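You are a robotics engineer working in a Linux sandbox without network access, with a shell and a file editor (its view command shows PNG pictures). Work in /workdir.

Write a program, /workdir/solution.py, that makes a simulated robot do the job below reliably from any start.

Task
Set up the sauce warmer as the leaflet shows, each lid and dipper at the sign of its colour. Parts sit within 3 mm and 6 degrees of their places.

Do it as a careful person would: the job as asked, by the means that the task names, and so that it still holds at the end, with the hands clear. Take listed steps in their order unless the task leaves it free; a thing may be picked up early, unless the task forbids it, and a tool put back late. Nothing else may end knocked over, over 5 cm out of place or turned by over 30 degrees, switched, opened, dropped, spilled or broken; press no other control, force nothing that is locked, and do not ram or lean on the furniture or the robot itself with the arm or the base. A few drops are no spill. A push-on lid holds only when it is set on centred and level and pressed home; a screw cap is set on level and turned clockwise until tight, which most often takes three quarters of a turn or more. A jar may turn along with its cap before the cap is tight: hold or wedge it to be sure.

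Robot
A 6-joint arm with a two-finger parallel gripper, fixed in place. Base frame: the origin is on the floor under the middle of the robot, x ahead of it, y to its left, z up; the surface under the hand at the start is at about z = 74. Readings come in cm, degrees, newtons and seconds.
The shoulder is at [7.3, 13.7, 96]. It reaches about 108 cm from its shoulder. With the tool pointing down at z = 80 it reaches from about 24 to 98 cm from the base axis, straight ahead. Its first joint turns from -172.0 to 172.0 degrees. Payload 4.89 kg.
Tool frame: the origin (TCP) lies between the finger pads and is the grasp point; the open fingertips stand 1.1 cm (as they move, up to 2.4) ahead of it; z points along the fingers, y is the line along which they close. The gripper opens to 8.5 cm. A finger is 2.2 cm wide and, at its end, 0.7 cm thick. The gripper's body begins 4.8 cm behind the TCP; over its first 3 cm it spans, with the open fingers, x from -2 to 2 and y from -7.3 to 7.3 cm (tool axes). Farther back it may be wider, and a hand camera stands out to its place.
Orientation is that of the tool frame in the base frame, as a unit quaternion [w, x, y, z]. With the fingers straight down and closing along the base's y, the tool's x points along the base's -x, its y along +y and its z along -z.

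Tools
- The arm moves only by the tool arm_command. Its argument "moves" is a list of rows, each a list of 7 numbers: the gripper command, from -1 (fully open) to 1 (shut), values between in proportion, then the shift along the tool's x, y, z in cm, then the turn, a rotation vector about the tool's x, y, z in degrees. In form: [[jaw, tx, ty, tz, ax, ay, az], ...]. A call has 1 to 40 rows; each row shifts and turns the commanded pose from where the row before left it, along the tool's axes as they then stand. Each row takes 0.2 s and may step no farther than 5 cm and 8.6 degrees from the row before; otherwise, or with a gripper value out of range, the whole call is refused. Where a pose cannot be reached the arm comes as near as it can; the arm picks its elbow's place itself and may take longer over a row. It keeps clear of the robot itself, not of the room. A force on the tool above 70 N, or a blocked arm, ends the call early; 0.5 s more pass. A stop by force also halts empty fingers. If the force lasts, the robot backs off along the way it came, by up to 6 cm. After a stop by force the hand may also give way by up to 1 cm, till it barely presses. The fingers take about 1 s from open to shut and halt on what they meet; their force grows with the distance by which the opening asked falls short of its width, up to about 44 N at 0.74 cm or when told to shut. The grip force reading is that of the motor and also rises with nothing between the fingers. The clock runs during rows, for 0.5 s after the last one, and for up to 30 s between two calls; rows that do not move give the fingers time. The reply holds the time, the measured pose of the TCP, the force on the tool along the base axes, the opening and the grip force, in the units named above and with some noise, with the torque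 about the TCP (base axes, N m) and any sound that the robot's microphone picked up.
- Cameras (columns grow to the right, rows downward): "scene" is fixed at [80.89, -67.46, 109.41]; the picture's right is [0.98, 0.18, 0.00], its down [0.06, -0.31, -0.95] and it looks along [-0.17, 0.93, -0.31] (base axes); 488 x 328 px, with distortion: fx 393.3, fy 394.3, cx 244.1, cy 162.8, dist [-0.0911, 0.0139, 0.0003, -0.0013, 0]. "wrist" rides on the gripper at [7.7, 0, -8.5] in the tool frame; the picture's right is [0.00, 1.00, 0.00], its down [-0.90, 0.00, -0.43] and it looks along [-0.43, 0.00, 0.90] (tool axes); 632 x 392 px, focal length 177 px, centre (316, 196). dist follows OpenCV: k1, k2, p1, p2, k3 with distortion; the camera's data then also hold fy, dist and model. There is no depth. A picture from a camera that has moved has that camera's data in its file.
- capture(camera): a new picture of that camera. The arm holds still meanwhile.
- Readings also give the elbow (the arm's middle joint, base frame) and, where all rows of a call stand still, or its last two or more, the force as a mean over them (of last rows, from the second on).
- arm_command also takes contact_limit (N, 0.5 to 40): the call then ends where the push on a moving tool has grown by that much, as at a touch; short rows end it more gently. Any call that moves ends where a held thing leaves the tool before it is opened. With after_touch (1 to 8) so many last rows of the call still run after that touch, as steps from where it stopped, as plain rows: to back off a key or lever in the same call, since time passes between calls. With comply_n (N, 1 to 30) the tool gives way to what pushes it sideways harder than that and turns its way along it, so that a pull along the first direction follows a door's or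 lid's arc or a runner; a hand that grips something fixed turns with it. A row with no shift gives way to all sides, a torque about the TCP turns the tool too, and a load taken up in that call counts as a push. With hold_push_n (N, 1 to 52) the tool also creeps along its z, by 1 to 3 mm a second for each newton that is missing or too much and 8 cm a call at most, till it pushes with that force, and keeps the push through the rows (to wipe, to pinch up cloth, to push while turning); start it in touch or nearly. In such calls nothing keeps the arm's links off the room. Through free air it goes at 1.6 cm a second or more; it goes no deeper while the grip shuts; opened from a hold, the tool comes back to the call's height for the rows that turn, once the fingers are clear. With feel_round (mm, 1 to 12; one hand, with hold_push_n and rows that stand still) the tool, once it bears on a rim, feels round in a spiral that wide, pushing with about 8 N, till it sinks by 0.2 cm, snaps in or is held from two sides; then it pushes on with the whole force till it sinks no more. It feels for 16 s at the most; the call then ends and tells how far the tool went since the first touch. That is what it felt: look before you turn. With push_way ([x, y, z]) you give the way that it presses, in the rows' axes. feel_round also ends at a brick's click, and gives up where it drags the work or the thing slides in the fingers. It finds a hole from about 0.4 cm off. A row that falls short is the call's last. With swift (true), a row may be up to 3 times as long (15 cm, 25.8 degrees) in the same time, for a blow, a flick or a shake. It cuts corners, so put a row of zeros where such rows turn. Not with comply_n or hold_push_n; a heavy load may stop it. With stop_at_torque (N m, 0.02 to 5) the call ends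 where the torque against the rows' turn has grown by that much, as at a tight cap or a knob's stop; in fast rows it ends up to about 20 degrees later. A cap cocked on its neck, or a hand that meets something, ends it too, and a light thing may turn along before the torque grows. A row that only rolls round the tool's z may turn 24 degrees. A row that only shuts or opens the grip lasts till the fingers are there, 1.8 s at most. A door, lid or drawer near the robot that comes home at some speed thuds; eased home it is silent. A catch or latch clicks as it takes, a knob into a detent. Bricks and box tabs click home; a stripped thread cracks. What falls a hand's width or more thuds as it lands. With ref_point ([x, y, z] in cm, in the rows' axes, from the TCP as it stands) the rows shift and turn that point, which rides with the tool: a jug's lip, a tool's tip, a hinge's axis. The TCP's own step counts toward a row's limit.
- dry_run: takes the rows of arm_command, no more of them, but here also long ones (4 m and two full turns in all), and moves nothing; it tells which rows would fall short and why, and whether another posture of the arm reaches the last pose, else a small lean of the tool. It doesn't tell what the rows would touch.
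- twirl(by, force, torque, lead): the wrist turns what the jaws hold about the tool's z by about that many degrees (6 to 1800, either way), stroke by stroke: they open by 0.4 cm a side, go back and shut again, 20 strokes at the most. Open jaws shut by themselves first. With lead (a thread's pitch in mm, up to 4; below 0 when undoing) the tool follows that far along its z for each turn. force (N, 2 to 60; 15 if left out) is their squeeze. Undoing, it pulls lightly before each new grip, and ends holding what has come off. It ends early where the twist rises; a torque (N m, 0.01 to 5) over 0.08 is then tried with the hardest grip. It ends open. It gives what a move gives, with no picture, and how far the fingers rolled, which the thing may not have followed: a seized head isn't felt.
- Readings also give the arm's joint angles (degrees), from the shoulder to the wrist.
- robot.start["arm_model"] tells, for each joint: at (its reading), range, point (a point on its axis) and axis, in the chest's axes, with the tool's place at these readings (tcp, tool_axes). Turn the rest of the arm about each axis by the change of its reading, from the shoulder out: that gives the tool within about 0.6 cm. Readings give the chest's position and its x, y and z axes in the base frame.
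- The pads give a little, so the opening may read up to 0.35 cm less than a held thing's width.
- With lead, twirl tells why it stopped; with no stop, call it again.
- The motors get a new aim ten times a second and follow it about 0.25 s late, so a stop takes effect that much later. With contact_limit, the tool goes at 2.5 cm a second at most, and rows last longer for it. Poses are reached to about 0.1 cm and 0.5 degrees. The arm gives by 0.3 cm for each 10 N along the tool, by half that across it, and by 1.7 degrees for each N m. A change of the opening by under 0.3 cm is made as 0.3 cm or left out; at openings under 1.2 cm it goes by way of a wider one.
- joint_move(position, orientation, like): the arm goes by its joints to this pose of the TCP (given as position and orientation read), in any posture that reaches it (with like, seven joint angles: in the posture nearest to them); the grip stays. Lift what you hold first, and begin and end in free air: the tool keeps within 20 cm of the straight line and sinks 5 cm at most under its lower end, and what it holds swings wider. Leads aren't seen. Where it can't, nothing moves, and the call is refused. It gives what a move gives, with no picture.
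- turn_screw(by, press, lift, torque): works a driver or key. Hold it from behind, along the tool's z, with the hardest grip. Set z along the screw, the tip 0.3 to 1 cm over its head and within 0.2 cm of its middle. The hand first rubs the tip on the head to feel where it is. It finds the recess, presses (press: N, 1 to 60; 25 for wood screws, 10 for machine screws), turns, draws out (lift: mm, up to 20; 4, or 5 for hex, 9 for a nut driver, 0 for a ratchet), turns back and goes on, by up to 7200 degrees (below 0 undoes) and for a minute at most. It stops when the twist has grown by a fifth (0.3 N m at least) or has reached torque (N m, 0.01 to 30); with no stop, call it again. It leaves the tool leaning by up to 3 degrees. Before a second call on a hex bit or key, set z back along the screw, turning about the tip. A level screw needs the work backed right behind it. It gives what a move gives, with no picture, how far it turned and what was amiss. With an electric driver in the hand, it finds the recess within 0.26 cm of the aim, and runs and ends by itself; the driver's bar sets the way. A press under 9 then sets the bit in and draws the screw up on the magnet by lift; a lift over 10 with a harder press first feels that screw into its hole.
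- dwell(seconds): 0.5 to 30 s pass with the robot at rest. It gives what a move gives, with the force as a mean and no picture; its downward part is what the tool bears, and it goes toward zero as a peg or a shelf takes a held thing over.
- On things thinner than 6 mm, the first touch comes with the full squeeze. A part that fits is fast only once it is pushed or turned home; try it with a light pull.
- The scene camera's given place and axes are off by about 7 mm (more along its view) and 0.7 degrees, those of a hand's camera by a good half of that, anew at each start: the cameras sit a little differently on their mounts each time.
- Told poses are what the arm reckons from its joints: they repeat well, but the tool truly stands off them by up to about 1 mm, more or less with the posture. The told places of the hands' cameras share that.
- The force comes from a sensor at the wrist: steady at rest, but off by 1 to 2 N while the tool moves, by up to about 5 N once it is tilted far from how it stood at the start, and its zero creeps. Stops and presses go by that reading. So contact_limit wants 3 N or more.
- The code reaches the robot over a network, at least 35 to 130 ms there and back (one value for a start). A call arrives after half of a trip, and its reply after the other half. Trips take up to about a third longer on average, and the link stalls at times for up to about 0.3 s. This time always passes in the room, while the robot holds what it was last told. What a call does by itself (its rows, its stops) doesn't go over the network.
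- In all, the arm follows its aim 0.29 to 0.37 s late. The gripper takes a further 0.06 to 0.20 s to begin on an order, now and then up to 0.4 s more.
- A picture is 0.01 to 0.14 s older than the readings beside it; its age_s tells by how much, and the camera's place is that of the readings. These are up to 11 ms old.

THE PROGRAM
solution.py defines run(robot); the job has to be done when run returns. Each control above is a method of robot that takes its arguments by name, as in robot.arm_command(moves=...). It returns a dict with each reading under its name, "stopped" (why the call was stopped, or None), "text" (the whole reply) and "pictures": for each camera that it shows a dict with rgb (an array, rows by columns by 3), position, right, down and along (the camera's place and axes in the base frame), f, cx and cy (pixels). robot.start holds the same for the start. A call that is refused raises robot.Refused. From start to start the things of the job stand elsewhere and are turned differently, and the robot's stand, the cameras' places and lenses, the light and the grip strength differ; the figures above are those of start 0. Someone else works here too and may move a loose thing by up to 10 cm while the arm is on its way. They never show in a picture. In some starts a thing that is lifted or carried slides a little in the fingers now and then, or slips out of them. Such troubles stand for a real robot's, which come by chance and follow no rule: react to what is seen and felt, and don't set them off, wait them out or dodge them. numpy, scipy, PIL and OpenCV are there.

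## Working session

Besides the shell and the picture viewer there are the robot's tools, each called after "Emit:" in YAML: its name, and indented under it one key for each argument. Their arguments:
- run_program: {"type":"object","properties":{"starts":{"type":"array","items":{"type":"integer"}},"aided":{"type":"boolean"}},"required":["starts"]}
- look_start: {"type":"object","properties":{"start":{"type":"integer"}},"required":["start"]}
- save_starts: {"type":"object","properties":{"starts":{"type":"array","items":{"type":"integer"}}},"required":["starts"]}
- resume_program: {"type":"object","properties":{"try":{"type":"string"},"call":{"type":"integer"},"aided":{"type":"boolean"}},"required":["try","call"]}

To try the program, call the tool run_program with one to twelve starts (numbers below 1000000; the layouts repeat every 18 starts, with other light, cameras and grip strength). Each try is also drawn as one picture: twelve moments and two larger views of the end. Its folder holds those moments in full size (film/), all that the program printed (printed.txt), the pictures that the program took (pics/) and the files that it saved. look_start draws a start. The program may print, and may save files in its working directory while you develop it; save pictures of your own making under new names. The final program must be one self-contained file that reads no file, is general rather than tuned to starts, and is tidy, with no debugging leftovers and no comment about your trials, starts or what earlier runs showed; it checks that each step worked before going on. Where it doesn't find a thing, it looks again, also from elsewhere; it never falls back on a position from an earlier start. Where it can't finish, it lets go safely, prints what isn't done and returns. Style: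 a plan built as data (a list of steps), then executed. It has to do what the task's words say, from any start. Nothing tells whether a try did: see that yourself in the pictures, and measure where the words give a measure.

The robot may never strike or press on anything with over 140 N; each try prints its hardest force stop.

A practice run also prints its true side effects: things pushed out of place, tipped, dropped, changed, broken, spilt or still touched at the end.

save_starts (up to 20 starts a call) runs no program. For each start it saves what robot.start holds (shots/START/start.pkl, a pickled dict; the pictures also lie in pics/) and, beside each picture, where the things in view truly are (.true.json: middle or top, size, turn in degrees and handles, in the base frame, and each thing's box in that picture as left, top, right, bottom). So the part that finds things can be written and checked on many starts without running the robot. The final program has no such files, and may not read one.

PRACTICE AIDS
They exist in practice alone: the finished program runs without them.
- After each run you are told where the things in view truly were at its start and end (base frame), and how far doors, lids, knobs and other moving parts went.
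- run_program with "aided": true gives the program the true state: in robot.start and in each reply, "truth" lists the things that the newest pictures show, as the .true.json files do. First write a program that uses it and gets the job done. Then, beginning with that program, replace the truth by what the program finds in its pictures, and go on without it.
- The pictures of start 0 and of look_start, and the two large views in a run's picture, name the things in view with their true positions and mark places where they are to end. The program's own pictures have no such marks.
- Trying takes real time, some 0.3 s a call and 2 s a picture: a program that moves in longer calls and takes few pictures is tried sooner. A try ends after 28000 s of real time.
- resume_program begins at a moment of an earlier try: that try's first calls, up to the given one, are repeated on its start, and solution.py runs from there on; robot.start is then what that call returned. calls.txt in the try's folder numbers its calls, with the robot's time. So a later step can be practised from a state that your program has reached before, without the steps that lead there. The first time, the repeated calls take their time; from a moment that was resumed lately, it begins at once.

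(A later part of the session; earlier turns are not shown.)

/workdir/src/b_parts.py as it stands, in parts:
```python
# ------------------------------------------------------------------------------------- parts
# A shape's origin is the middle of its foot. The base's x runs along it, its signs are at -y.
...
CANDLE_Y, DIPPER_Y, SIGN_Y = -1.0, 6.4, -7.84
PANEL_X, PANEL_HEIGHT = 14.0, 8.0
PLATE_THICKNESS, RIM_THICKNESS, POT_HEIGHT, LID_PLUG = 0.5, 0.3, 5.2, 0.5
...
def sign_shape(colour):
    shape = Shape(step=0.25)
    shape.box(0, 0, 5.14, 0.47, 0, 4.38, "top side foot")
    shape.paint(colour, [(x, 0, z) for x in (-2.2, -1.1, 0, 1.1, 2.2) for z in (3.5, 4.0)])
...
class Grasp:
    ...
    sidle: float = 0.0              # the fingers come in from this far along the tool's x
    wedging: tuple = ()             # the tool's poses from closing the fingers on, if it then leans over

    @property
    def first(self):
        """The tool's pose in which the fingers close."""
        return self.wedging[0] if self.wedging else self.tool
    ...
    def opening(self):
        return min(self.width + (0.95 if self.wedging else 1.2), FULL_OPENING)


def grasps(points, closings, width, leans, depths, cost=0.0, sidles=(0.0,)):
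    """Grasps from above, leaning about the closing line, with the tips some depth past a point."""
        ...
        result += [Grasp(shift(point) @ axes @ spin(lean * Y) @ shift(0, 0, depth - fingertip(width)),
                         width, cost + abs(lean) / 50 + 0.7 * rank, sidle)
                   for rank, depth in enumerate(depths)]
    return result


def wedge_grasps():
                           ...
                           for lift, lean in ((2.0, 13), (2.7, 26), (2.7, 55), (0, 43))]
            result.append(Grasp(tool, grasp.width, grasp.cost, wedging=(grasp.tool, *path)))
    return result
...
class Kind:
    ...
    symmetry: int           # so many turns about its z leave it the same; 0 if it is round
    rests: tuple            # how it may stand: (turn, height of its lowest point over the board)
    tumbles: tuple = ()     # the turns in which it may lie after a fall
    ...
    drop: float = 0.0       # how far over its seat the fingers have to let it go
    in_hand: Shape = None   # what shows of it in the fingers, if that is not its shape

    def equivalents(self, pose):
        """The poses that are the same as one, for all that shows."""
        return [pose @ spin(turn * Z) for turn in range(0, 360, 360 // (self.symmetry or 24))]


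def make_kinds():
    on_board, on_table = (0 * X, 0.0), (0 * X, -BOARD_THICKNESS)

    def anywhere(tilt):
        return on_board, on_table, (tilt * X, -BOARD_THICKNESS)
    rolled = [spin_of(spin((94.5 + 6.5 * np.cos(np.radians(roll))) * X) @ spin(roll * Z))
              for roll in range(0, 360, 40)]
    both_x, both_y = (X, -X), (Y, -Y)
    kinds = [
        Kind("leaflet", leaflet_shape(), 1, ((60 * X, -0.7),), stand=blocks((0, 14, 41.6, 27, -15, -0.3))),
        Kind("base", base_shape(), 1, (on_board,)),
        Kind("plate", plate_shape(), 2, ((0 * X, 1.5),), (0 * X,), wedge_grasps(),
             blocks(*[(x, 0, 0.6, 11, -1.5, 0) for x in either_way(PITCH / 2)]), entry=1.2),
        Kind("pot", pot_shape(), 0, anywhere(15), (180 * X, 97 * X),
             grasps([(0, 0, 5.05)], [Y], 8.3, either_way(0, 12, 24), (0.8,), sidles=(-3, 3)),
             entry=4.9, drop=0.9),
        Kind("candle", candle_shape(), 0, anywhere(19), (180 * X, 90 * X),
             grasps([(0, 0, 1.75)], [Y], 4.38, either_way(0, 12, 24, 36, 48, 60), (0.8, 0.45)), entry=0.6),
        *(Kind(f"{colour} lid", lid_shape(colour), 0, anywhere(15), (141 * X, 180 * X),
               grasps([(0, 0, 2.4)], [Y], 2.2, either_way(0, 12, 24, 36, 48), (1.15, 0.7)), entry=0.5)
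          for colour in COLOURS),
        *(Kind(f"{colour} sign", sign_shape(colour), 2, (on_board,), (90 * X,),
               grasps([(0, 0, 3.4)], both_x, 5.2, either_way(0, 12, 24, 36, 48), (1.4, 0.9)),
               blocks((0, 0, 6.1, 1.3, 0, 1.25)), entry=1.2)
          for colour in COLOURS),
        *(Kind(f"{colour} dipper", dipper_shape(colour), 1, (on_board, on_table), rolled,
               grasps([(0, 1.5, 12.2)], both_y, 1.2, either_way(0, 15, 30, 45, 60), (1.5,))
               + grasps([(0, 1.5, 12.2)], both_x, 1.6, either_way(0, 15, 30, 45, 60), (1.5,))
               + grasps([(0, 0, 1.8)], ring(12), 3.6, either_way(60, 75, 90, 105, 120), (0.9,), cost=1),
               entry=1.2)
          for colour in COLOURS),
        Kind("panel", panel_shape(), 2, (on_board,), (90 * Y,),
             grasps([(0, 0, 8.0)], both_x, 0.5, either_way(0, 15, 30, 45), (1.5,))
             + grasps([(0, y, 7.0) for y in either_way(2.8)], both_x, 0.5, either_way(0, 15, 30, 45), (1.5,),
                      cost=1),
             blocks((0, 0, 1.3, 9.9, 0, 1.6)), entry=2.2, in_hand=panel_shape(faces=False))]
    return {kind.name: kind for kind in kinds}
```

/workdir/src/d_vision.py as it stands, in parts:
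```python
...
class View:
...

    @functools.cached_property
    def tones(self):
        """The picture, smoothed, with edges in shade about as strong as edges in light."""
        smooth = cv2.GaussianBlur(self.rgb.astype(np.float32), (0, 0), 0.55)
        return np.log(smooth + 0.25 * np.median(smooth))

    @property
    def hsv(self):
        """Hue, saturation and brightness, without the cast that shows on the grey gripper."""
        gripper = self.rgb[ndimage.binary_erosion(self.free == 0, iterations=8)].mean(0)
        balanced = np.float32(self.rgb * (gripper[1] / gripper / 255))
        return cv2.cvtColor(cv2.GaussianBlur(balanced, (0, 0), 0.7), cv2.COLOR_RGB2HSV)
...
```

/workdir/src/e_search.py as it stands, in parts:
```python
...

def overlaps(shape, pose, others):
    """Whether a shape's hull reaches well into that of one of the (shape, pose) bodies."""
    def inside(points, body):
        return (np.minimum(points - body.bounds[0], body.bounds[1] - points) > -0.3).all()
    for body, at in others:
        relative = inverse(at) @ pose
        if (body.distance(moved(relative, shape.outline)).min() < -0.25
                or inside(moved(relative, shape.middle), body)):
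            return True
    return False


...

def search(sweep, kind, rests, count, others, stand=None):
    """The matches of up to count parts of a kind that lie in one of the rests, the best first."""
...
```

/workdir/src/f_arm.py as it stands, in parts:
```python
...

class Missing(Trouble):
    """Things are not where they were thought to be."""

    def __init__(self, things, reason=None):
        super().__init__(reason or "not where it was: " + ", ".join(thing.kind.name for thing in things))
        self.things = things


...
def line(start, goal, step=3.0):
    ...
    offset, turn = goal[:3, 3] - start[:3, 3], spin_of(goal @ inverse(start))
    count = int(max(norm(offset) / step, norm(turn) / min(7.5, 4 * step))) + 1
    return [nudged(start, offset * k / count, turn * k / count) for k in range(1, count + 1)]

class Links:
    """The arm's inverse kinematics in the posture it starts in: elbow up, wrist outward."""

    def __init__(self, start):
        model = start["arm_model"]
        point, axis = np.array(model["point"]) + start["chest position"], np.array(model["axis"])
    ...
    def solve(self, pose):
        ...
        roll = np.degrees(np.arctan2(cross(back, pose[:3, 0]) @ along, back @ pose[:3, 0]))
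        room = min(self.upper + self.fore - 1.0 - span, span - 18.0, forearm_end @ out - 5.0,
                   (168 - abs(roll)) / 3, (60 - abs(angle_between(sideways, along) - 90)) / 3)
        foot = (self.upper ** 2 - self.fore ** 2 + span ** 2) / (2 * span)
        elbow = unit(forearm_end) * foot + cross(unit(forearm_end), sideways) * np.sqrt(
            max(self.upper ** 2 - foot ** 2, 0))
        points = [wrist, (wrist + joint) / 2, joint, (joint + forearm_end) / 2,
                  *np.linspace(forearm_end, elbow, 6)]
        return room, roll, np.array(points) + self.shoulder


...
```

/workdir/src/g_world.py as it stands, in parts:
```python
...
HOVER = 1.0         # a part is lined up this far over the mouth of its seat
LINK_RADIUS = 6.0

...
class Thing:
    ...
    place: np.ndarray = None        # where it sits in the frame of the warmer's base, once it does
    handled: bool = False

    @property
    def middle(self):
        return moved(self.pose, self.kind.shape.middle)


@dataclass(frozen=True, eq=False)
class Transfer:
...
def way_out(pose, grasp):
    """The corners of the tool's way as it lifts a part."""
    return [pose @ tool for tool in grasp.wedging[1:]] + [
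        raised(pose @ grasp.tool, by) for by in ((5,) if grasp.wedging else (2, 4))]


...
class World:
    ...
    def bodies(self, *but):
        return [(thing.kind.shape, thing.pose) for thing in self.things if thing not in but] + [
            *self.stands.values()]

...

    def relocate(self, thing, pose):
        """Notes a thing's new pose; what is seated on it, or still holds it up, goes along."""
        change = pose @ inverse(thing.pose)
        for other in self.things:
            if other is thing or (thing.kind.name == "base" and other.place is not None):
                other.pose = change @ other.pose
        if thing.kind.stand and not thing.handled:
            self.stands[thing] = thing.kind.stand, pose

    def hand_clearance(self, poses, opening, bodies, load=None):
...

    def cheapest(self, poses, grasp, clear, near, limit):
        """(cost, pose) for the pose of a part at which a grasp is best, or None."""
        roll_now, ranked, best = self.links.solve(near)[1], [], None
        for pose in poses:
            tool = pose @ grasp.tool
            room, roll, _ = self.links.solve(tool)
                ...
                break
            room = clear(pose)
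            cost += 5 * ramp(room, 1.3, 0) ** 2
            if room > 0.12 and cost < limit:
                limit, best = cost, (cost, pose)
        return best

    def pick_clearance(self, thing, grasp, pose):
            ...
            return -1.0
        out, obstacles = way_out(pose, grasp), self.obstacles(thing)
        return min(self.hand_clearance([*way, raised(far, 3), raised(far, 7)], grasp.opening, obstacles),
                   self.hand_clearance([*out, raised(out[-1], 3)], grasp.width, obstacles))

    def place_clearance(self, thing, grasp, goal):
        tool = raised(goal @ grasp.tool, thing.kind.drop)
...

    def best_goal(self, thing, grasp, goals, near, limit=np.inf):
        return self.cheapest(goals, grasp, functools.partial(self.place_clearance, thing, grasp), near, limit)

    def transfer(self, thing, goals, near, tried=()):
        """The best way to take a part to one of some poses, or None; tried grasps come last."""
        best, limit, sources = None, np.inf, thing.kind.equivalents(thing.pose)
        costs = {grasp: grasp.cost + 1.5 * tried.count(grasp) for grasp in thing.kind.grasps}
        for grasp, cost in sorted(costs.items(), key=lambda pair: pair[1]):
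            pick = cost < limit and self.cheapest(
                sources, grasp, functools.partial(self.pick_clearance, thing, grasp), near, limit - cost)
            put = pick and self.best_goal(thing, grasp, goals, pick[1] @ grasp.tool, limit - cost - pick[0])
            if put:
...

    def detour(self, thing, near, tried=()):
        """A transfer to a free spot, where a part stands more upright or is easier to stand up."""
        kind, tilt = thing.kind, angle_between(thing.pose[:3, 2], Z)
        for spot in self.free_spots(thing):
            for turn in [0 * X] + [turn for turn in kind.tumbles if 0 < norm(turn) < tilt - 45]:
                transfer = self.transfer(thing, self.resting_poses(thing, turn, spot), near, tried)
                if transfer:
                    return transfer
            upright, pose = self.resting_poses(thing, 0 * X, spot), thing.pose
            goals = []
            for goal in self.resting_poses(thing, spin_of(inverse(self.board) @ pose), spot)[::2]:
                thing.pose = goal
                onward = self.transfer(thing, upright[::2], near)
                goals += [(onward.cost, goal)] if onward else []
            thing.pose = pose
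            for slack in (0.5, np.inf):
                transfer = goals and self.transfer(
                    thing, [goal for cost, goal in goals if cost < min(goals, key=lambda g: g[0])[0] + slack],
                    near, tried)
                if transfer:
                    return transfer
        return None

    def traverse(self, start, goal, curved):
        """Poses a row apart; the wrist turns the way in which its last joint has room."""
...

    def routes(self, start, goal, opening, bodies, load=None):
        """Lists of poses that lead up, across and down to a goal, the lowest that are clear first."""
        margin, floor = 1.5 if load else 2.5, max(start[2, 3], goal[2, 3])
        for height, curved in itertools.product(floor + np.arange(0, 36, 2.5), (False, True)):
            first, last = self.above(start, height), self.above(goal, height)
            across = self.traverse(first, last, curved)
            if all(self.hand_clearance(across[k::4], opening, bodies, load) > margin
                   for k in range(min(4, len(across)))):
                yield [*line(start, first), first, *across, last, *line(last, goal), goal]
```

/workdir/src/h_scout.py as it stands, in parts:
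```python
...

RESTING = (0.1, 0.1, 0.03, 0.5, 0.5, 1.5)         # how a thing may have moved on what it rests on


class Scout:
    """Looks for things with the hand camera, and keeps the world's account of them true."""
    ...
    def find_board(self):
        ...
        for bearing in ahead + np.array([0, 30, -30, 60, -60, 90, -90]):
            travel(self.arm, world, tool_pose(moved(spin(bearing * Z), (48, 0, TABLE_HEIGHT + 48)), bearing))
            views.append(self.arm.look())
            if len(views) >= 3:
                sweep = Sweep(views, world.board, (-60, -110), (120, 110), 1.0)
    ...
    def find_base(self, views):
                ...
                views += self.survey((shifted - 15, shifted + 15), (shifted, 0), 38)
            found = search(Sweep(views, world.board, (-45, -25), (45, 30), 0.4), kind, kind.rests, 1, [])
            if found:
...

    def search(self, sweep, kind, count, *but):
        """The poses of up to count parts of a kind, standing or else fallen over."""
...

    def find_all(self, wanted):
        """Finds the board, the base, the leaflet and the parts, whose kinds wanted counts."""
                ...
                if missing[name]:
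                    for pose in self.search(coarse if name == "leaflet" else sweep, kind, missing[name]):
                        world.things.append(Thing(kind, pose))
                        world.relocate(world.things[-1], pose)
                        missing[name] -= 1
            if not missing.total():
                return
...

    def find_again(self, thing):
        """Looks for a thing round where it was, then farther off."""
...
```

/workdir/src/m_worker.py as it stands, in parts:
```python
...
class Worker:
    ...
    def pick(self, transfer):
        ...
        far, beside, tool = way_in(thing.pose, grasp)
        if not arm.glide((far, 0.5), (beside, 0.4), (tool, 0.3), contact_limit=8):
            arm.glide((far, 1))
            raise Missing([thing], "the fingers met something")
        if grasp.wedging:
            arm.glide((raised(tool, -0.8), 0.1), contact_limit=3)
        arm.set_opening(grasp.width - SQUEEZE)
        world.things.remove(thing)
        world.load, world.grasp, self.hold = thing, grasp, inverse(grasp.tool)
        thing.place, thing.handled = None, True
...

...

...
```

```bash
cd /workdir; cat > t15.py <<'EOF'
from dev import *
kinds=make_kinds()
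def rect(v,pose,side):
    u,w=np.meshgrid(np.linspace(-2.9,2.9,200)*side,np.linspace(4.7,-.3,172)); P=moved(pose,np.dstack([u,0*u-.235*side,w])); return cv2.remap(v.rgb,v.project(P)[0].astype(np.float32),None,cv2.INTER_CUBIC)[:,:,::-1]
ims=[]
for run,st,calls,name in (('027_start2','state488',(479,482,485,488),'green sign'),('027_start5','state580',(571,574,577,580),'yellow sign')):
    D=pickle.load(open(f'runs/{run}/{st}.pkl','rb')); m=Mount(); m.pose=D['mount']; pose=[p for n,p,_,_ in D['things'] if n==name][0]
    caps=[int(l.split()[0]) for l in open(f'runs/{run}/calls.txt') if 'capture' in l]; files=[f for f in sorted(glob.glob(f'runs/{run}/pics/*_wrist.png'),key=lambda f:int(f.split('/')[-1].split('_')[0])) if '/000_' not in f]
    for c in calls:
        v=View(loadpic(files[int(np.argmin(abs(np.array(caps)-c)))][:-4]),6.4,m); ims.append(rect(v,pose,1 if moved(inverse(pose),v.eye)[1]<0 else -1))
import show
for run in ('027_start5','027_start2'):
  for F in [F for F in show.fits(run) if 'sign' in F['kind'] and F['tag']=='hold'][:4]:
    v=show.views(run,F)[-1]; ims.append(rect(v,F['pose'],1 if moved(inverse(F['pose']),v.eye)[1]<0 else -1))
grid(ims,8)
EOF
python3 t15.py; python3 -c "
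import json;d=json.load(open('/workdir/shots/2/pics/000_wrist.true.json'));print(d.keys());print([t for t in d['things'] if 'sign' in t['name'] or 'dipper' in t['name']][:2])"
```

```text
dict_keys(['time_s', 'things'])
[{'name': 'yellow dipper', 'centre': [89.4, 13.2, 82.0], 'size': [3.6, 3.9, 14.0], 'yaw': 146.0, 'tilt': 0, 'foot_top_z': [75.0, 89.0], 'box': [375, 262, 399, 313]}, {'name': 'yellow dhal sign', 'centre': [70.0, -4.2, 77.2], 'size': [5.2, 0.5, 4.4], 'yaw': -45.0, 'tilt': 0, 'foot_top_z': [75.0, 79.4], 'box': [315, 204, 332, 225]}]
```

View /workdir/v/a.png

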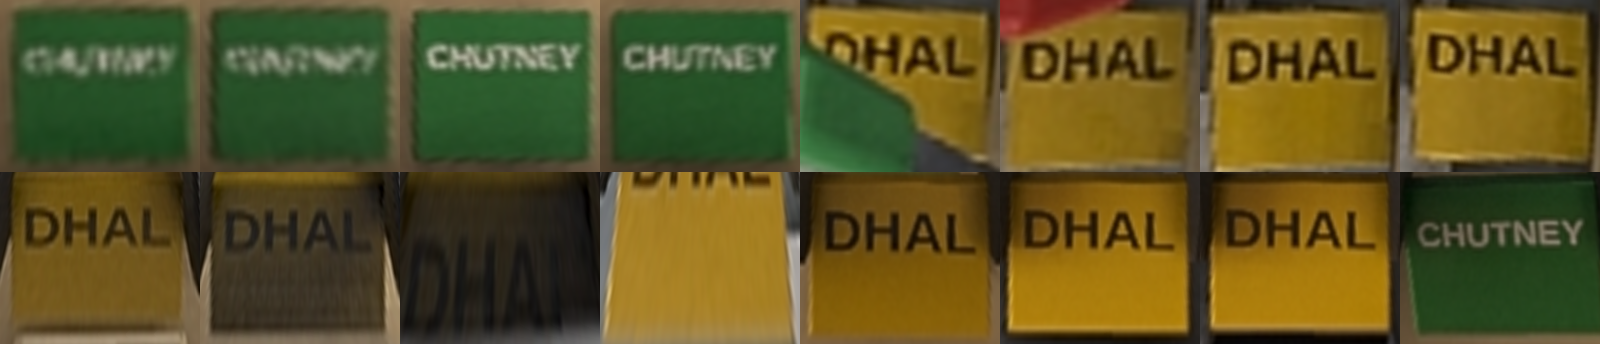

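```bash
cd /workdir; cp -r src src_bak_030; cat > e1.py <<'EOF'
from ed import sub
# ---- arm: the mast
sub('f_', '''class Links:
    """The arm's inverse kinematics in the posture it starts in: elbow up, wrist outward."""
''', '''class Links:
    """The arm's inverse kinematics in the posture it starts in: elbow up, wrist outward."""

    MAST = (-5.0, -14.0)        # stands on the pedestal, behind the arm
''')
sub('f_', '''        room = min(self.upper + self.fore - 1.0 - span, span - 18.0, forearm_end @ out - 5.0,
                   (168 - abs(roll)) / 3, (60 - abs(angle_between(sideways, along) - 90)) / 3)
''', '')
sub('f_', '''        points = [wrist, (wrist + joint) / 2, joint, (joint + forearm_end) / 2,
                  *np.linspace(forearm_end, elbow, 6)]
        return room, roll, np.array(points) + self.shoulder
''', '''        points = self.shoulder + [wrist, (wrist + joint) / 2, joint, (joint + forearm_end) / 2,
                                  *(forearm_end + np.outer(np.arange(6) / 5, elbow - forearm_end))]
        room = min(self.upper + self.fore - 1.0 - span, span - 19.0, forearm_end @ out - 5.0,
                   (168 - abs(roll)) / 3, (60 - abs(angle_between(sideways, along) - 90)) / 3,
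                   norm(points[:, :2] - self.MAST).min() - 10.0)
        return room, roll, points
''')
sub('f_', '''class Missing(Trouble):
    """Things are not where they were thought to be."""

    def __init__(self, things, reason=None):
        super().__init__(reason or "not where it was: " + ", ".join(thing.kind.name for thing in things))
        self.things = things
''', '''class BadHold(Trouble):
    """The part in the hand has to be put down and taken anew."""


class Missing(Trouble):
    """Things are not where they were thought to be."""

    def __init__(self, things, reason=None):
        super().__init__(reason or "not where it was: " + ", ".join(thing.kind.name for thing in things))
        self.things = things
''')
# ---- grasps
sub('b_', '''    wedging: tuple = ()             # the tool's poses from closing the fingers on, if it then leans over
''', '''    wedging: tuple = ()             # the tool's poses from closing the fingers on, if it then leans over
    grounded: bool = False          # the fingertips go down to what the part lies on
    rearing: bool = False           # the part is stood up on its foot before it is lifted
    profile: Shape = None           # what shows of the part in the fingers, if that is not its shape
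''')
sub('b_', "min(self.width + (0.95 if self.wedging else 1.2), FULL_OPENING)", "min(self.width + (0.95 if self.grounded else 1.2), FULL_OPENING)")
sub('b_', '''def grasps(points, closings, width, leans, depths, cost=0.0, sidles=(0.0,)):''', '''def grasps(points, closings, width, leans, depths, cost=0.0, sidles=(0.0,), **traits):''')
sub('b_', '''0.7 * rank, sidle)
                   for rank, depth in enumerate(depths)]
    return result
''', '''0.7 * rank, sidle, **traits)
                   for rank, depth in enumerate(depths)]
    return result


def flat_grasps(height, closings, width, leans, **traits):
    """Grasps on the edges of a sheet that lies flat: the fingers' lowest corners are at its far face."""
    result = []
    for grasp in grasps([0 * X], closings, width, either_way(*leans), (0,), 2, grounded=True, **traits):
        down = unit(grasp.tool[:3, 2] * (1, 1, 0))
        corners = moved(grasp.tool, [(x, 0, fingertip(width)) for x in (-1.1, 1.1)])
        lowest = corners[(corners @ (down + 0.01 * Z)).argmax()]
        result.append(dataclasses.replace(grasp, tool=shift(0.1 * down + height * Z - lowest) @ grasp.tool))
    return result
''')
sub('b_', "result.append(Grasp(tool, grasp.width, grasp.cost, wedging=(grasp.tool, *path)))", "result.append(dataclasses.replace(grasp, tool=tool, wedging=(grasp.tool, *path), grounded=True))")
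sub('b_', '''    in_hand: Shape = None   # what shows of it in the fingers, if that is not its shape
''', '''    play: float = 0.0       # how far off the middle of its seat it is sure to go in
''')
sub('b_', '''        return [pose @ spin(turn * Z) for turn in range(0, 360, 360 // (self.symmetry or 24))]
''', '''        return [pose @ spin(turn * Z) for turn in range(0, 360, 360 // (self.symmetry or 24))]

    def slants(self):
        """Turns in which it may lean on other things after a fall."""
        tilts = range(5, 31, 5) if self.shape.radius > 10 else range(20, 180, 25)
        rolls = range(0, 360 // self.symmetry, 45) if self.symmetry else [0]
        return [spin_of(spin(tilt * X) @ spin(roll * Z)) for tilt in tilts for roll in rolls]
''')
sub('b_', '''    rests: tuple            # how it may stand: (turn, height of its lowest point over the board)''', '''    rests: tuple            # how it may stand: (turn, heights of its lowest point over the board)''')
s = open('src/b_parts.py').read(); i = s.index('def make_kinds():'); j = s.index('# ------', i) if '# ------' in s[i:] else len(s)
s = s[:i] + '''def make_kinds():
    on_board, on_table = (0 * X, [0.0]), (0 * X, [-BOARD_THICKNESS])

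    def anywhere(tilt):
        return on_board, on_table, (tilt * X, [-BOARD_THICKNESS])
    rolled = [spin_of(spin((94.5 + 6.5 * np.cos(np.radians(roll))) * X) @ spin(roll * Z))
              for roll in range(0, 360, 40)]
    both_x, both_y, edge_on = (X, -X), (Y, -Y), panel_shape(faces=False)
    kinds = [
        Kind("leaflet", leaflet_shape(), 1, ((60 * X, [-0.7]),), stand=blocks((0, 14, 41.6, 27, -15, -0.3))),
        Kind("base", base_shape(), 1, (on_board,)),
        Kind("plate", plate_shape(), 2, ((0 * X, [1.5]),), (0 * X,), wedge_grasps(),
             blocks(*[(x, 0, 0.6, 11, -1.5, 0) for x in either_way(PITCH / 2)]), entry=1.2, play=0.04),
        Kind("pot", pot_shape(), 0, anywhere(15), (180 * X, 97 * X),
             grasps([(0, 0, 5.05)], [Y], 8.3, either_way(0, 12, 24, 36), (0.8,), sidles=(-3, 3))
             + grasps([(0, 0, 2.0)], [Y], 7.16, either_way(*range(60, 181, 15)), (0.8,), cost=1),
             entry=4.9, drop=0.9, play=0.05),
        Kind("candle", candle_shape(), 0, anywhere(19), (180 * X, 90 * X),
             grasps([(0, 0, 1.75)], [Y], 4.38, either_way(0, 12, 24, 36, 48, 60), (0.8, 0.45))
             + grasps([(0, 0, 1.0)], [Y], 4.38, either_way(*range(75, 181, 15)), (0.6, 0), cost=1), entry=0.6),
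        *(Kind(f"{colour} lid", lid_shape(colour), 0, anywhere(15), (141 * X, 180 * X),
               grasps([(0, 0, 2.4)], [Y], 2.2, either_way(0, 12, 24, 36, 48), (1.15, 0.7)), entry=0.5, play=0.1)
          for colour in COLOURS),
        *(Kind(f"{colour} sign", sign_shape(colour), 2, (on_board,), (90 * X,),
               grasps([(0, 0, 3.4)], both_x, 5.2, either_way(*range(0, 100, 12)), (1.4, 0.9))
               + flat_grasps(3.4, both_x, 5.2, (35, 48, 60, 90, 115)),
               blocks((0, 0, 6.1, 1.3, 0, 1.25)), entry=1.2)
          for colour in COLOURS),
        *(Kind(f"{colour} dipper", dipper_shape(colour), 1, (on_board, on_table), rolled,
               grasps([(0, 1.5, 12.2)], both_y, 1.2, either_way(0, 15, 30, 45, 60), (1.5,))
               + grasps([(0, 1.5, 12.2)], both_x, 1.6, either_way(0, 15, 30, 45, 60), (1.5,))
               + grasps([(0, 0, 1.8)], ring(12), 3.6, either_way(60, 75, 90, 105, 120), (0.9,), cost=1),
               entry=1.2)
          for colour in COLOURS),
        Kind("panel", panel_shape(), 2, (on_board,), (90 * Y,),
             grasps([(0, 0, 8.0)], both_x, 0.5, either_way(0, 15, 30, 45), (1.5,), profile=edge_on)
             + grasps([(0, y, 7.0) for y in either_way(2.8)], both_x, 0.5, either_way(*range(0, 61, 15)), (1.5,),
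                      cost=1, profile=edge_on)
             + flat_grasps(8.8, both_y, 3.96, (35, 45, 55), rearing=True),
             blocks((0, 0, 1.3, 9.9, 0, 1.6)), entry=2.2)]
    return {kind.name: kind for kind in kinds}


''' + s[j:]
open('src/b_parts.py', 'w').write(s)
sub('c_', '''@functools.cache
def hand_balls''', '''@functools.cache
def hand_shape(opening):
    """The gripper roughly, for what it hides from its own camera."""
    tip = fingertip(opening)
    return blocks((0, 0, 3.9, 13, -10, -4.9),
                  *[(0, y, 2.2, 1.4, tip - 4, tip) for y in either_way(opening / 2 + 0.7)],
                  *[(0, y, 3.9, 3.3, -5, tip - 3.9) for y in either_way(opening / 2 + 1.7)])


@functools.cache
def hand_balls''')
# ---- search
sub('e_', '''def overlaps(shape, pose, others):
    """Whether a shape's hull reaches well into that of one of the (shape, pose) bodies."""
    def inside(points, body):
        return (np.minimum(points - body.bounds[0], body.bounds[1] - points) > -0.3).all()
    for body, at in others:
        relative = inverse(at) @ pose
        if (body.distance(moved(relative, shape.outline)).min() < -0.25
                or inside(moved(relative, shape.middle), body)):
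            return True
    return False
''', '''def overlaps(shape, pose, others, taken, depth=0.25):
    """Whether a shape reaches into one of the other (shape, pose) bodies, or lies within a taken one."""
    def inside(point, body):
        return (np.minimum(point - body.bounds[0], body.bounds[1] - point) > -0.3).all()
    return (any(body.distance(moved(inverse(at) @ pose, shape.outline)).min() < -depth for body, at in others)
            or any(inside(moved(inverse(at) @ pose, shape.middle), body) for body, at in taken))
''')
s = open('src/e_search.py').read(); i = s.index('def search(sweep')
s = s[:i] + '''def search(sweep, kind, rests, count, others, taken, along=()):
    """The matches of up to count parts of a kind that lie in one of the rests, the best first.

    The other bodies may hide a part, as may those along with it, whose poses are in its frame.
    """
    shape, candidates, found = kind.shape, [], []
    for turn, heights in rests:
        lies = [lie for height in heights for lie in ways_to_lie(kind, turn, height)]
        for guess in sweep.guesses(shape, lies, count + 2, taken):
            if not overlaps(shape, guess, others, taken, depth=0.25 * len(heights)):
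                hiding = [*others, *((body, guess @ at) for body, at in along)]
                candidates.append(fitted(shape, guess, sweep.views, hiding,
                                         give=(1, 1, 0.2 * len(heights), 8, 8, 8)))
    for candidate in sorted(candidates, key=lambda candidate: -candidate.support):
        chosen = [(shape, other.pose) for other in found]
        if (len(found) < count and candidate.support > SURE and candidate.shown > 0.3
                and not overlaps(shape, candidate.pose, [*others, *chosen], [*taken, *chosen], depth=0.4)):
            found.append(candidate)
    return found


def right_way_up(pose, views):
    """The pose of a sign, turned about its face if need be so that its word is in the upper half."""
    turned = pose @ shift(0, 0, SIGN_HEIGHT) @ spin(180 * Y)
    band = np.mgrid[-2:2.01:0.1, 0:1, 2.6:3.51:0.15].reshape(3, -1).T

    def lettering(pose):
        pixels = [view.project(moved(pose, band))[0] for view in views]
        return np.median([sample(view.tones, at[None])[0].std(0).sum() for view, at in zip(views, pixels)])
    return max(pose, turned, key=lettering)


'''
open('src/e_search.py', 'w').write(s)
sub('b_', "shape.box(0, 0, 5.14, 0.47, 0, 4.38, \"top side foot\")", "shape.box(0, 0, 5.14, 0.47, 0, SIGN_HEIGHT, \"top side foot\")")
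sub('b_', "PANEL_X, PANEL_HEIGHT = 14.0, 8.0", "PANEL_X, PANEL_HEIGHT, SIGN_HEIGHT = 14.0, 8.0, 4.38")
EOF
python3 e1.py; tail -c 200 src/b_parts.py | cat -A | tail -4; head -3 src/c_gripper.py; tail -c 100 src/d_vision.py | cat -A | tail -3
```

```text
             blocks((0, 0, 1.3, 9.9, 0, 1.6)), entry=2.2)]$
    return {kind.name: kind for kind in kinds}$
$
$
# ----------------------------------------------------------------------------------- gripper

FULL_OPENING = 8.5
    return np.c_[rate, np.radians(np.cross(arms, rate))], offset * weight, points$
$
$
```

```bash
cd /workdir; cat > e2.py <<'EOF'
from ed import sub
sub('b_', '''    play: float = 0.0       # how far off the middle of its seat it is sure to go in
''', '''    play: float = 0.0       # how far off the middle of its seat it is sure to go in
    steady: bool = True     # whether it can be left standing on the board
''')
sub('b_', "blocks((0, 0, 1.3, 9.9, 0, 1.6)), entry=2.2)]", "blocks((0, 0, 1.3, 9.9, 0, 1.6)), entry=2.2, steady=False)]")
sub('g_', '''    handled: bool = False
''', '''    lost: bool = False              # it is no longer at its pose
''')
sub('g_', '''    return [pose @ tool for tool in grasp.wedging[1:]] + [
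        raised(pose @ grasp.tool, by) for by in ((5,) if grasp.wedging else (2, 4))]
''', '''    if grasp.wedging:
        return [*(pose @ tool for tool in grasp.wedging[1:]), raised(pose @ grasp.tool, 5)]
    parts = np.arange(1, 7) / 6 if grasp.rearing else []
    arc = [nudged(pose, turn=part * swing(pose[:3, 2], Z)) @ grasp.tool for part in parts]
    return arc + [raised(arc[-1] if arc else pose @ grasp.tool, by) for by in (2, 4)]
''')
sub('g_', '''for thing in self.things if thing not in but] + [
            *self.stands.values()]''', '''for thing in self.things
                if thing not in but and not thing.lost] + [*self.stands.values()]''')
sub('g_', '''    def relocate(self, thing, pose):
        """Notes a thing's new pose; what is seated on it, or still holds it up, goes along."""
        change = pose @ inverse(thing.pose)
        for other in self.things:
            if other is thing or (thing.kind.name == "base" and other.place is not None):
                other.pose = change @ other.pose
        if thing.kind.stand and not thing.handled:
            self.stands[thing] = thing.kind.stand, pose
''', '''    def riders(self, thing):
        """The things that go along when one moves."""
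        return [other for other in self.things if thing.kind.name == "base" and other.place is not None]

    def relocate(self, thing, pose):
        change = pose @ inverse(thing.pose)
        for other in [thing, *self.riders(thing)]:
            other.pose = change @ other.pose
        if thing.kind.name == "leaflet":
            self.stands[thing] = thing.kind.stand, pose
''')
sub('g_', '''    def cheapest(self, poses, grasp, clear, near, limit):
        """(cost, pose) for the pose of a part at which a grasp is best, or None."""''', '''    def hidden(self, thing, pose, tool, opening):
        """How much of the lower end of a part the hand and other things hide from the camera."""
        outline, eye = thing.kind.shape.outline, moved(tool, CAMERA_IN_TOOL[:3, 3])
        points = moved(pose, outline[outline[:, 2] < 3.5][::3])
        hidden = np.zeros(len(points), bool)
        for shape, at in [(hand_shape(round(opening, 1)), tool), *self.bodies(thing)]:
            if norm(moved(at, shape.middle) - pose[:3, 3]) < shape.radius + 15:
                hidden |= shape.hides(moved(inverse(at), points), moved(inverse(at), eye))
        return hidden.mean()

    def cheapest(self, poses, grasp, rate, near, limit):
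        """(cost, pose) for the pose of a part at which a grasp is best, or None.

        rate gives a pose's clearance, and a function that tells how much of the part is hidden there.
        """''')
sub('g_', '''            room = clear(pose)
            cost += 5 * ramp(room, 1.3, 0) ** 2
            if room > 0.12 and cost < limit:
                limit, best = cost, (cost, pose)
        return best
''', '''            cost += rate(pose)
            if cost < limit:
                limit, best = cost, (cost, pose)
        return best

    def risk(self, room, *view):
        """The cost of working with some clearance, and with a view of the part."""
        if room < 0.12:
            return np.inf
        return 5 * ramp(room, 1.3, 0) ** 2 + 4 * ramp(self.hidden(*view), 0.35, 0.9)
''')
sub('g_', '''        """(cost, pose) for the pose of a part at which a grasp is best, or None.

        rate gives a pose's clearance, and a function that tells how much of the part is hidden there.
        """''', '''        """(cost, pose) for the pose of a part at which a grasp is best, or None."""''')
sub('g_', '''        out, obstacles = way_out(pose, grasp), self.obstacles(thing)
        return min(self.hand_clearance([*way, raised(far, 3), raised(far, 7)], grasp.opening, obstacles),
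                   self.hand_clearance([*out, raised(out[-1], 3)], grasp.width, obstacles))
''', '''        out, obstacles = way_out(pose, grasp), self.obstacles(thing)
        ways = [*way, raised(far, 3), raised(far, 7)], [*out, raised(out[-1], 3)]
        return min(self.hand_clearance([raised(tool, TOUCH * grasp.grounded) for tool in tools], opening, obstacles)
                   for tools, opening in zip(ways, (grasp.opening, grasp.width)))
''')
sub('g_', "LINK_RADIUS = 6.0", "TOUCH = 0.4         # the fingertips feel their way down from this high\nLINK_RADIUS = 6.0")
sub('g_', '''    def best_goal(self, thing, grasp, goals, near, limit=np.inf):
        return self.cheapest(goals, grasp, functools.partial(self.place_clearance, thing, grasp), near, limit)
''', '''    def best_source(self, thing, grasp, near, limit):
        def rate(pose):
            return self.risk(self.pick_clearance(thing, grasp, pose), thing, pose, way_in(pose, grasp)[0],
                             grasp.opening)
        return self.cheapest(thing.kind.equivalents(thing.pose), grasp, rate, near, limit)

    def best_goal(self, thing, grasp, goals, near, limit=np.inf):
        def rate(goal):
            over = raised(goal, thing.kind.entry + HOVER / 2)
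            return self.risk(self.place_clearance(thing, grasp, goal), thing, over, over @ grasp.tool, grasp.width)
        return self.cheapest(goals, grasp, rate, near, limit)
''')
sub('g_', '''        best, limit, sources = None, np.inf, thing.kind.equivalents(thing.pose)
        costs = {grasp: grasp.cost + 1.5 * tried.count(grasp) for grasp in thing.kind.grasps}
''', '''        best, limit, lying = None, np.inf, abs(thing.pose[2, 2]) < 0.5
        costs = {grasp: grasp.cost + 1.5 * tried.count(grasp) for grasp in thing.kind.grasps
                 if lying or grasp.wedging or not grasp.grounded}
''')
sub('g_', '''            pick = cost < limit and self.cheapest(
                sources, grasp, functools.partial(self.pick_clearance, thing, grasp), near, limit - cost)
''', '''            pick = cost < limit and self.best_source(thing, grasp, near, limit - cost)
''')
s = open('src/g_world.py').read(); i = s.index('    def detour('); j = s.index('    def traverse(')
s = s[:i] + '''    def detour(self, thing, near, tried=()):
        """A transfer to a free spot, where a part stands more upright or is easier to stand up."""
        kind, tilt, spots = thing.kind, angle_between(thing.pose[:3, 2], Z), self.free_spots(thing)
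        better = [0 * X] + [turn for turn in kind.tumbles if 0 < norm(turn) < tilt - 45]
        for turn, spot in itertools.product(better if kind.steady else [], spots):
            transfer = self.transfer(thing, self.resting_poses(thing, turn, spot), near, tried)
            if transfer:
                return transfer
        as_it_lies = max(kind.tumbles, key=lambda turn: spin(turn)[2] @ thing.pose[2] if kind.symmetry == 1
                         else spin(turn)[2, 2] * thing.pose[2, 2])
        for spot in spots:
            upright, pose, onward = self.resting_poses(thing, 0 * X, spot)[::2], thing.pose, []
            for goal in self.resting_poses(thing, as_it_lies, spot)[::2]:
                thing.pose = goal
                onward += filter(None, [self.transfer(thing, upright, near)])
            thing.pose = pose
            onward.sort(key=lambda transfer: transfer.cost)
            for count in (2, len(onward)):
                transfer = self.transfer(thing, [then.source for then in onward[:count]], near, tried)
                if transfer:
                    return transfer
        return None

''' + s[j:]
i = s.index('    def routes(')
s = s[:i] + '''    def routes(self, start, goal, opening, bodies, load=None):
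        """Lists of poses that lead over everything to a goal; a load stays as low as is safe."""
        margin, floor = (2.0, min(start[2, 3], goal[2, 3])) if load else (2.5, max(start[2, 3], goal[2, 3]))

        def least_height(pose, low):
            return next((height for height in np.arange(low, floor + 38, 1.5) if self.hand_clearance(
                [self.above(pose, height)], opening, bodies, load) > margin), np.inf)
        for rise, curved in itertools.product((0, 4, 9, 15, 22), (False, True)):
            poses = [start, *self.traverse(start, goal, curved)]
            lows = np.maximum(floor + rise, [start[2, 3], *[0] * (len(poses) - 2), goal[2, 3]])
            least = np.array([*map(least_height, poses, lows)])
            if np.isfinite(least).all():
                apart = abs(np.subtract.outer(*[np.arange(len(poses))] * 2))
                heights = (least - 2.5 * np.maximum(apart - 1, 0)).max(1)
                heights = np.minimum(np.maximum.accumulate(heights), np.maximum.accumulate(heights[::-1])[::-1])
                across = [*map(self.above, poses, heights)]
                across[1:] = [pose for a, b in itertools.pairwise(across) for pose in line(a, b, 4.6)]
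                if all(self.hand_clearance(across[k:k + 4], opening, bodies, load) > 0.7 * margin
                       for k in range(0, len(across), 4)):
                    yield [*line(start, across[0]), *across, *line(across[-1], goal), goal]


'''
open('src/g_world.py', 'w').write(s)
sub('g_', '''key=lambda turn: spin(turn)[2] @ thing.pose[2] if kind.symmetry == 1
                         else spin(turn)[2, 2] * thing.pose[2, 2])''', '''key=lambda turn: max(
            spin(turn)[2, :3] @ pose[2, :3] for pose in kind.equivalents(thing.pose)))''')
sub('f_', "turn / min(7.5, 4 * step)", "turn / min(7.5, 4 * step)") if 0 else None
sub('f_', "min(7.5, 4 * step)", "min(8.0, 4 * step)")

# ---- scout
sub('h_', '''            travel(self.arm, world, tool_pose(moved(spin(bearing * Z), (48, 0, TABLE_HEIGHT + 48)), bearing))
            views.append(self.arm.look())
''', '''            for reach in (48, 56, 64):
                with contextlib.suppress(Trouble):
                    travel(self.arm, world, tool_pose(spin(bearing * Z)[:3, :3] @ (reach, 0, TABLE_HEIGHT + 48),
                                                      bearing))
                    views.append(self.arm.look())
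                    break
''')
sub('h_', "kind, kind.rests, 1, [])", "kind, kind.rests, 1, [], [])")
s = open('src/h_scout.py').read(); i = s.index('    def search(self'); j = s.index('    def find_all(')
s = s[:i] + '''    def note(self, sweep, kind, count):
        """Adds up to count parts of a kind, standing or else lying, to the world; tells how many."""
        world, others = self.world, self.world.bodies()
        stands = [(kind.stand, np.eye(4))] if kind.stand else []
        found = search(sweep, kind, kind.rests, count, others, others, stands)
        if len(found) < count and not stands:
            found = search(sweep, kind, kind.rests + kind.falls, count, others, others)
        for candidate in found:
            world.things.append(Thing(kind, candidate.pose))
            if stands:
                world.stands[world.things[-1]] = kind.stand, candidate.pose
        return len(found)

''' + s[j:]
s = s.replace('''                    for pose in self.search(coarse if name == "leaflet" else sweep, kind, missing[name]):
                        world.things.append(Thing(kind, pose))
                        world.relocate(world.things[-1], pose)
                        missing[name] -= 1
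''', '''                    missing[name] -= self.note(coarse if name == "leaflet" else sweep, kind, missing[name])
''')
i = s.index('    def find_again(')
s = s[:i] + '''    def candidates(self, thing, sweep):
        """Matches for a lost thing, the best first. If no plain one is clear, it may lie on other things."""
        world, kind, riders = self.world, thing.kind, self.world.riders(thing)
        others = world.bodies(*riders)
        twins = [(shape, pose) for shape, pose in others if shape is kind.shape]
        along = [(rider.kind.shape, inverse(thing.pose) @ rider.pose) for rider in riders]
        found = [fitted(kind.shape, thing.pose, sweep.views, world.bodies(), give=(0.3, 0.3, 0.2, 5, 5, 5)),
                 *search(sweep, kind, kind.rests + kind.falls, 2, others, twins, along)]
        if kind.grasps and max(candidate.support for candidate in found) < CLEAR:
            turns = [0 * X, *kind.tumbles, *kind.slants()]
            found += search(sweep, kind, [(turn, PERCHES) for turn in turns], 2, others, twins)
        return sorted((candidate for candidate in found if candidate.support > SURE and candidate.shown > 0.3),
                      key=lambda candidate: -candidate.support)

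    def examine(self, thing, pose, views):
        """Looks from near by whether a thing is at a pose, and notes it there if so."""
        world, shape = self.world, thing.kind.shape
        world.relocate(thing, pose)
        thing.lost = False
        spot = moved(inverse(world.board), thing.middle)
        near = [view for turn in (0, -100, 100) for view in self.look_at(spot, 17 + shape.radius, turn, 15)]
        found = fitted(shape, pose, near or views, world.bodies(thing), give=(0.5, 0.5, 0.5, 8, 8, 8))
        thing.lost = found.support < SURE
        world.relocate(thing, right_way_up(found.pose, near or views) if "sign" in thing.kind.name else found.pose)
        views += near

    def find_again(self, thing):
        """Looks for a lost thing round where it was, then farther off, and for what it may have upset."""
        world, views, last = self.world, [], thing.pose
        x, y, _ = moved(inverse(world.board), thing.middle)
        if thing.kind.name == "leaflet":
            del world.stands[thing]
        for spread, distance in ((7, 29), (15, 33), (30, 38)):
            views += self.survey((x - spread, x + spread), np.clip((y - spread, y + spread), -20, 24), distance)
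            reach = 1.5 * spread + 6 + thing.kind.shape.radius
            sweep = Sweep(views[:], world.board, (x - reach, max(y - reach, -24)), (x + reach, y + reach),
                          0.5 if thing.kind.shape.radius > 20 else 0.25)
            for candidate in self.candidates(thing, sweep)[:2]:
                self.examine(thing, candidate.pose, views)
                if not thing.lost:
                    for other in world.things:
                        other.lost |= other is not thing and self.has_left(other, views)
                    return
            world.relocate(thing, last)
        raise Trouble(f"the {thing.kind.name} is not to be seen any more")

    def refit(self, thing, views, give=RESTING):
        """Fits a thing to views near its known pose. False if they show that it is not there."""
        shape = thing.kind.shape
        found = fitted(shape, thing.pose, views, self.world.bodies(thing), give=give, reaches=(3, 2, 1.5, 1.2))
        there = found.support > SURE and norm(moved(found.pose, shape.middle) - thing.middle) < 0.6
        if there:
            self.world.relocate(thing, found.pose)
        return there or found.shown < 0.08

    def has_left(self, thing, views):
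        """Whether views show a thing's spot well, and the thing not on it."""
        shape, others = thing.kind.shape, self.world.bodies(thing)
        views = [view for view in views if norm(thing.middle - view.eye) < 30 + shape.radius]
        if thing.lost or not views:
            return False
        found = fitted(shape, thing.pose, views, others, give=RESTING, reaches=(3, 1.5))
        return found.shown > 0.25 and found.edges + 0.15 * found.colours < 0.3

    def confirm(self, thing, view):
        """Makes sure that a thing and the loose ones round it are where they were."""
        gone = [] if self.refit(thing, [view]) else [thing]
        gone += [other for other in self.world.things
                 if other is not thing and other.place is None and self.has_left(other, [view])]
        if gone:
            raise Missing(gone)


'''
open('src/h_scout.py', 'w').write(s)
sub('h_', "# how a thing may have moved on what it rests on\n", "# how a thing may have moved on what it rests on\nPERCHES = (-1.0, 0.0, 1.6, 2.6, 10.3, 11.1)       # heights of the table, the board and the warmer's parts\nCLEAR = 0.5                                       # a match with this support needs no rival\n")
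sub('b_', '''    def slants(self):''', '''    @property
    def falls(self):
        """The rests in which it may lie on the board or the table."""
        return tuple((turn, [height]) for turn in self.tumbles for height in (0, -BOARD_THICKNESS))

    def slants(self):''')

# ---- worker
sub('m_', '''        if not arm.glide((far, 0.5), (beside, 0.4), (tool, 0.3), contact_limit=8):
            arm.glide((far, 1))
            raise Missing([thing], "the fingers met something")
        if grasp.wedging:
            arm.glide((raised(tool, -0.8), 0.1), contact_limit=3)
''', '''        over = TOUCH * grasp.grounded
        if not arm.glide((raised(far, over), 0.5), (raised(beside, over), 0.4), (raised(tool, over), 0.3),
                         contact_limit=8):
            arm.glide((far, 1))
            raise Missing([thing], "the fingers met something")
        if grasp.grounded:
            arm.glide((raised(tool, -0.8), 0.1), contact_limit=3)
''')
sub('m_', "thing.place, thing.handled = None, True", "thing.place = None")
sub('m_', "kind.in_hand or kind.shape", "world.grasp.profile or kind.shape")
sub('m_', 'raise Trouble("it is not to be seen in the fingers")', 'raise BadHold("it is not to be seen in the fingers")')
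sub('m_', 'raise Trouble("as it is held, it cannot be put down there")', 'raise BadHold("as it is held, it cannot be put down there")')
sub('m_', 'raise Trouble("it does not go into its seat")', 'raise BadHold("it does not go into its seat")')
sub('m_', '''        """The step's place, shifted and turned as far as the parts that carry it stand off theirs."""''', '''        """The step's place, shifted and turned as far as the parts that carry it force it off."""''')
sub('m_', '''        return nudged(pose, np.mean(found, 0) - np.mean(due, 0), swing(due[-1] - due[0], found[-1] - found[0]))
''', '''        off = np.mean(found, 0) - np.mean(due, 0)
        return nudged(pose, unit(off) * max(norm(off) - self.scout.kinds[step.kind].play, 0),
                      swing(due[-1] - due[0], found[-1] - found[0]))
''')
sub('m_', "return np.hypot(x, y) < 0.4 and z - kind.drop < min(0.55 * kind.entry, 0.45)", "return np.hypot(x, y) < 0.4 and -0.5 < z - kind.drop < min(0.55 * kind.entry, 0.45)")
sub('m_', '''push_way=(-Z @ arm.pose[:3, :3]).tolist())
''', '''push_way=(-Z @ arm.pose[:3, :3]).tolist())
                self.check_hold()
            elif not (arm.stopped or kind.drop):
                self.check_hold()
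''')
s = open('src/m_worker.py').read(); i = s.index('    def set_down('); j = s.index('    def sits(')
s = s[:i] + '''    def set_down(self, goal):
        """Carries the part to a free spot, lowers it until it touches and leaves it there."""
        arm, thing = self.arm, self.world.load
        travel(arm, self.world, self.tool_for(goal, 2 * HOVER))
        with contextlib.suppress(BadHold):
            self.check_hold()
        arm.glide((self.tool_for(goal, HOVER), 0.5), (self.tool_for(goal, -HOVER), 0.12), contact_limit=4)
        self.release()
        if not self.scout.refit(thing, [arm.look()], (0.3, 0.3, 0.2, 5, 5, 5)):
            raise Missing([thing], "it did not stay as it was put down")

    def put_aside(self):
        """Leaves the part in the hand at a free spot, upright if it can be."""
        world, thing = self.world, self.world.load
        for turn, spot in itertools.product([0 * X, *thing.kind.tumbles], world.free_spots(thing)):
            best = world.best_goal(thing, world.grasp, world.resting_poses(thing, turn, spot), self.arm.pose)
            if best:
                return self.set_down(best[1])
        raise Trouble("there is no spot to put it down")

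''' + s[j:]
s = s.replace('''        if not direct:
            self.set_down(transfer.goal)
''', '''        if not direct:
            self.check_hold()
            self.set_down(transfer.goal)
''')
i = s.index('    def recover(')
s = s[:i] + '''    def recover(self, trouble):
        """Gets rid of a bad hold, and finds again what is no longer where it was."""
        world, load = self.world, self.world.load
        for thing in getattr(trouble, "things", []):
            thing.lost = True
        if load and not self.holds():
            self.release()
            load.lost = True
        elif load and isinstance(trouble, BadHold) and load.kind.steady and not world.grasp.wedging:
            self.put_aside()
        for thing in itertools.chain(world.things, world.things):
            if thing.lost:
                self.scout.find_again(thing)
                if thing.place is not None and not self.is_in_place(thing):
                    thing.place = None

    def carry_out(self, step):
        """Tells whether the step's part sits in its place in the end."""
        tried, trouble = [], None
        for _ in range(ATTEMPTS):
            try:
                if trouble:
                    self.recover(trouble)
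                trouble = None
                if self.is_done(step) or self.attempt(step, tried):
                    return True
            except Trouble as error:
                print(f"{step.name}: {error}")
                trouble = error
        return False

    def inspect(self, plan):
        """Looks at the warmer from all round; the parts that are not in place are no longer done."""
        scout, spot = self.scout, moved(inverse(self.world.board), self.scout.base.middle)
        views = [view for turn in (0, -60, -120, 180, 120, 60) for view in scout.look_at(spot, 27, turn, 30)]
        scout.refit(scout.base, views)
        for step in filter(self.is_done, plan):
            self.check_seat(self.seated[step.name], views)

    def build(self, plan):
        """Does the steps in their order, going back to any whose part has left its place."""
        for _ in range(3 * len(plan)):
            if all(map(self.is_done, plan)):
                self.inspect(plan)
            step = next(itertools.filterfalse(self.is_done, plan), None)
            if step is None or not self.carry_out(step):
                return

    def withdraw(self):
        """Leaves what is still in the hand on the board, and takes the hand up and clear."""
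        with contextlib.suppress(Trouble):
            if self.world.load and self.holds():
                self.put_aside()
        if not self.world.load or not self.holds():
            self.arm.set_opening(FULL_OPENING)
        rise = max(self.world.board[2, 3] + 30 - self.arm.pose[2, 3], 0)
        self.arm.glide((self.world.above(self.arm.pose, self.arm.pose[2, 3] + rise), 3))


'''
i = s.index('    def sits('); j = s.index('    def fetch(')
s = s[:i] + '''    def is_in_place(self, thing):
        off, middle = inverse(self.scout.base.pose @ thing.place) @ thing.pose, thing.kind.shape.middle
        turn = norm(spin_of(off)) if thing.kind.symmetry else angle_between(off[:3, 2], Z)
        return norm(moved(off, middle) - middle) < TOLERANCE[0] and turn < TOLERANCE[1]

    def check_seat(self, thing, views):
        """A part counts as seated only while views show it within the tolerance of its place."""
        thing.lost = not self.scout.refit(thing, views, (0.1, 0.1, 0.05, 1, 1, 3))
        if not self.is_in_place(thing):
            thing.place = None

    def is_done(self, step):
        thing = self.seated.get(step.name)
        return thing is not None and thing.place is not None and not thing.lost

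''' + s[j:]
s = s.replace('''        if not self.world.load:
            return False
        self.insert(step)
        view = self.arm.look()
        self.scout.refit(self.scout.base, [view])
        return self.sits(step, [view])
''', '''        if self.world.load:
            self.insert(step)
            view = self.arm.look()
            self.scout.refit(self.scout.base, [view])
            self.check_seat(self.seated[step.name], [view])
''').replace('''                if trouble:
                    self.recover(trouble)
                trouble = None
                if self.is_done(step) or self.attempt(step, tried):
                    return True
''', '''                self.recover(trouble)
                trouble = None
                if not self.is_done(step):
                    self.attempt(step, tried)
                if self.is_done(step):
                    return True
''')
open('src/m_worker.py', 'w').write(s)
open('src/r_run.py', 'w').write('''def run(robot):
    plan, worker = make_plan(), Worker(robot)
    try:
        worker.scout.find_all(collections.Counter(step.kind for step in plan))
        worker.build(plan)
    except (Trouble, robot.Refused) as error:
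        print("giving up:", error)
    worker.withdraw()
    undone = [step.name for step in plan if not worker.is_done(step)]
    print("not done: " + ", ".join(undone) if undone else "the warmer is set up")
''')
EOF
python3 e2.py && ./build.sh; tail -c 60 src/p_plan.py | cat -A | tail -5
```

```text
1873 solution.py
gn", shift(x, SIGN_Y, DECK)) for _, x, colour in places)]$
$
$
```

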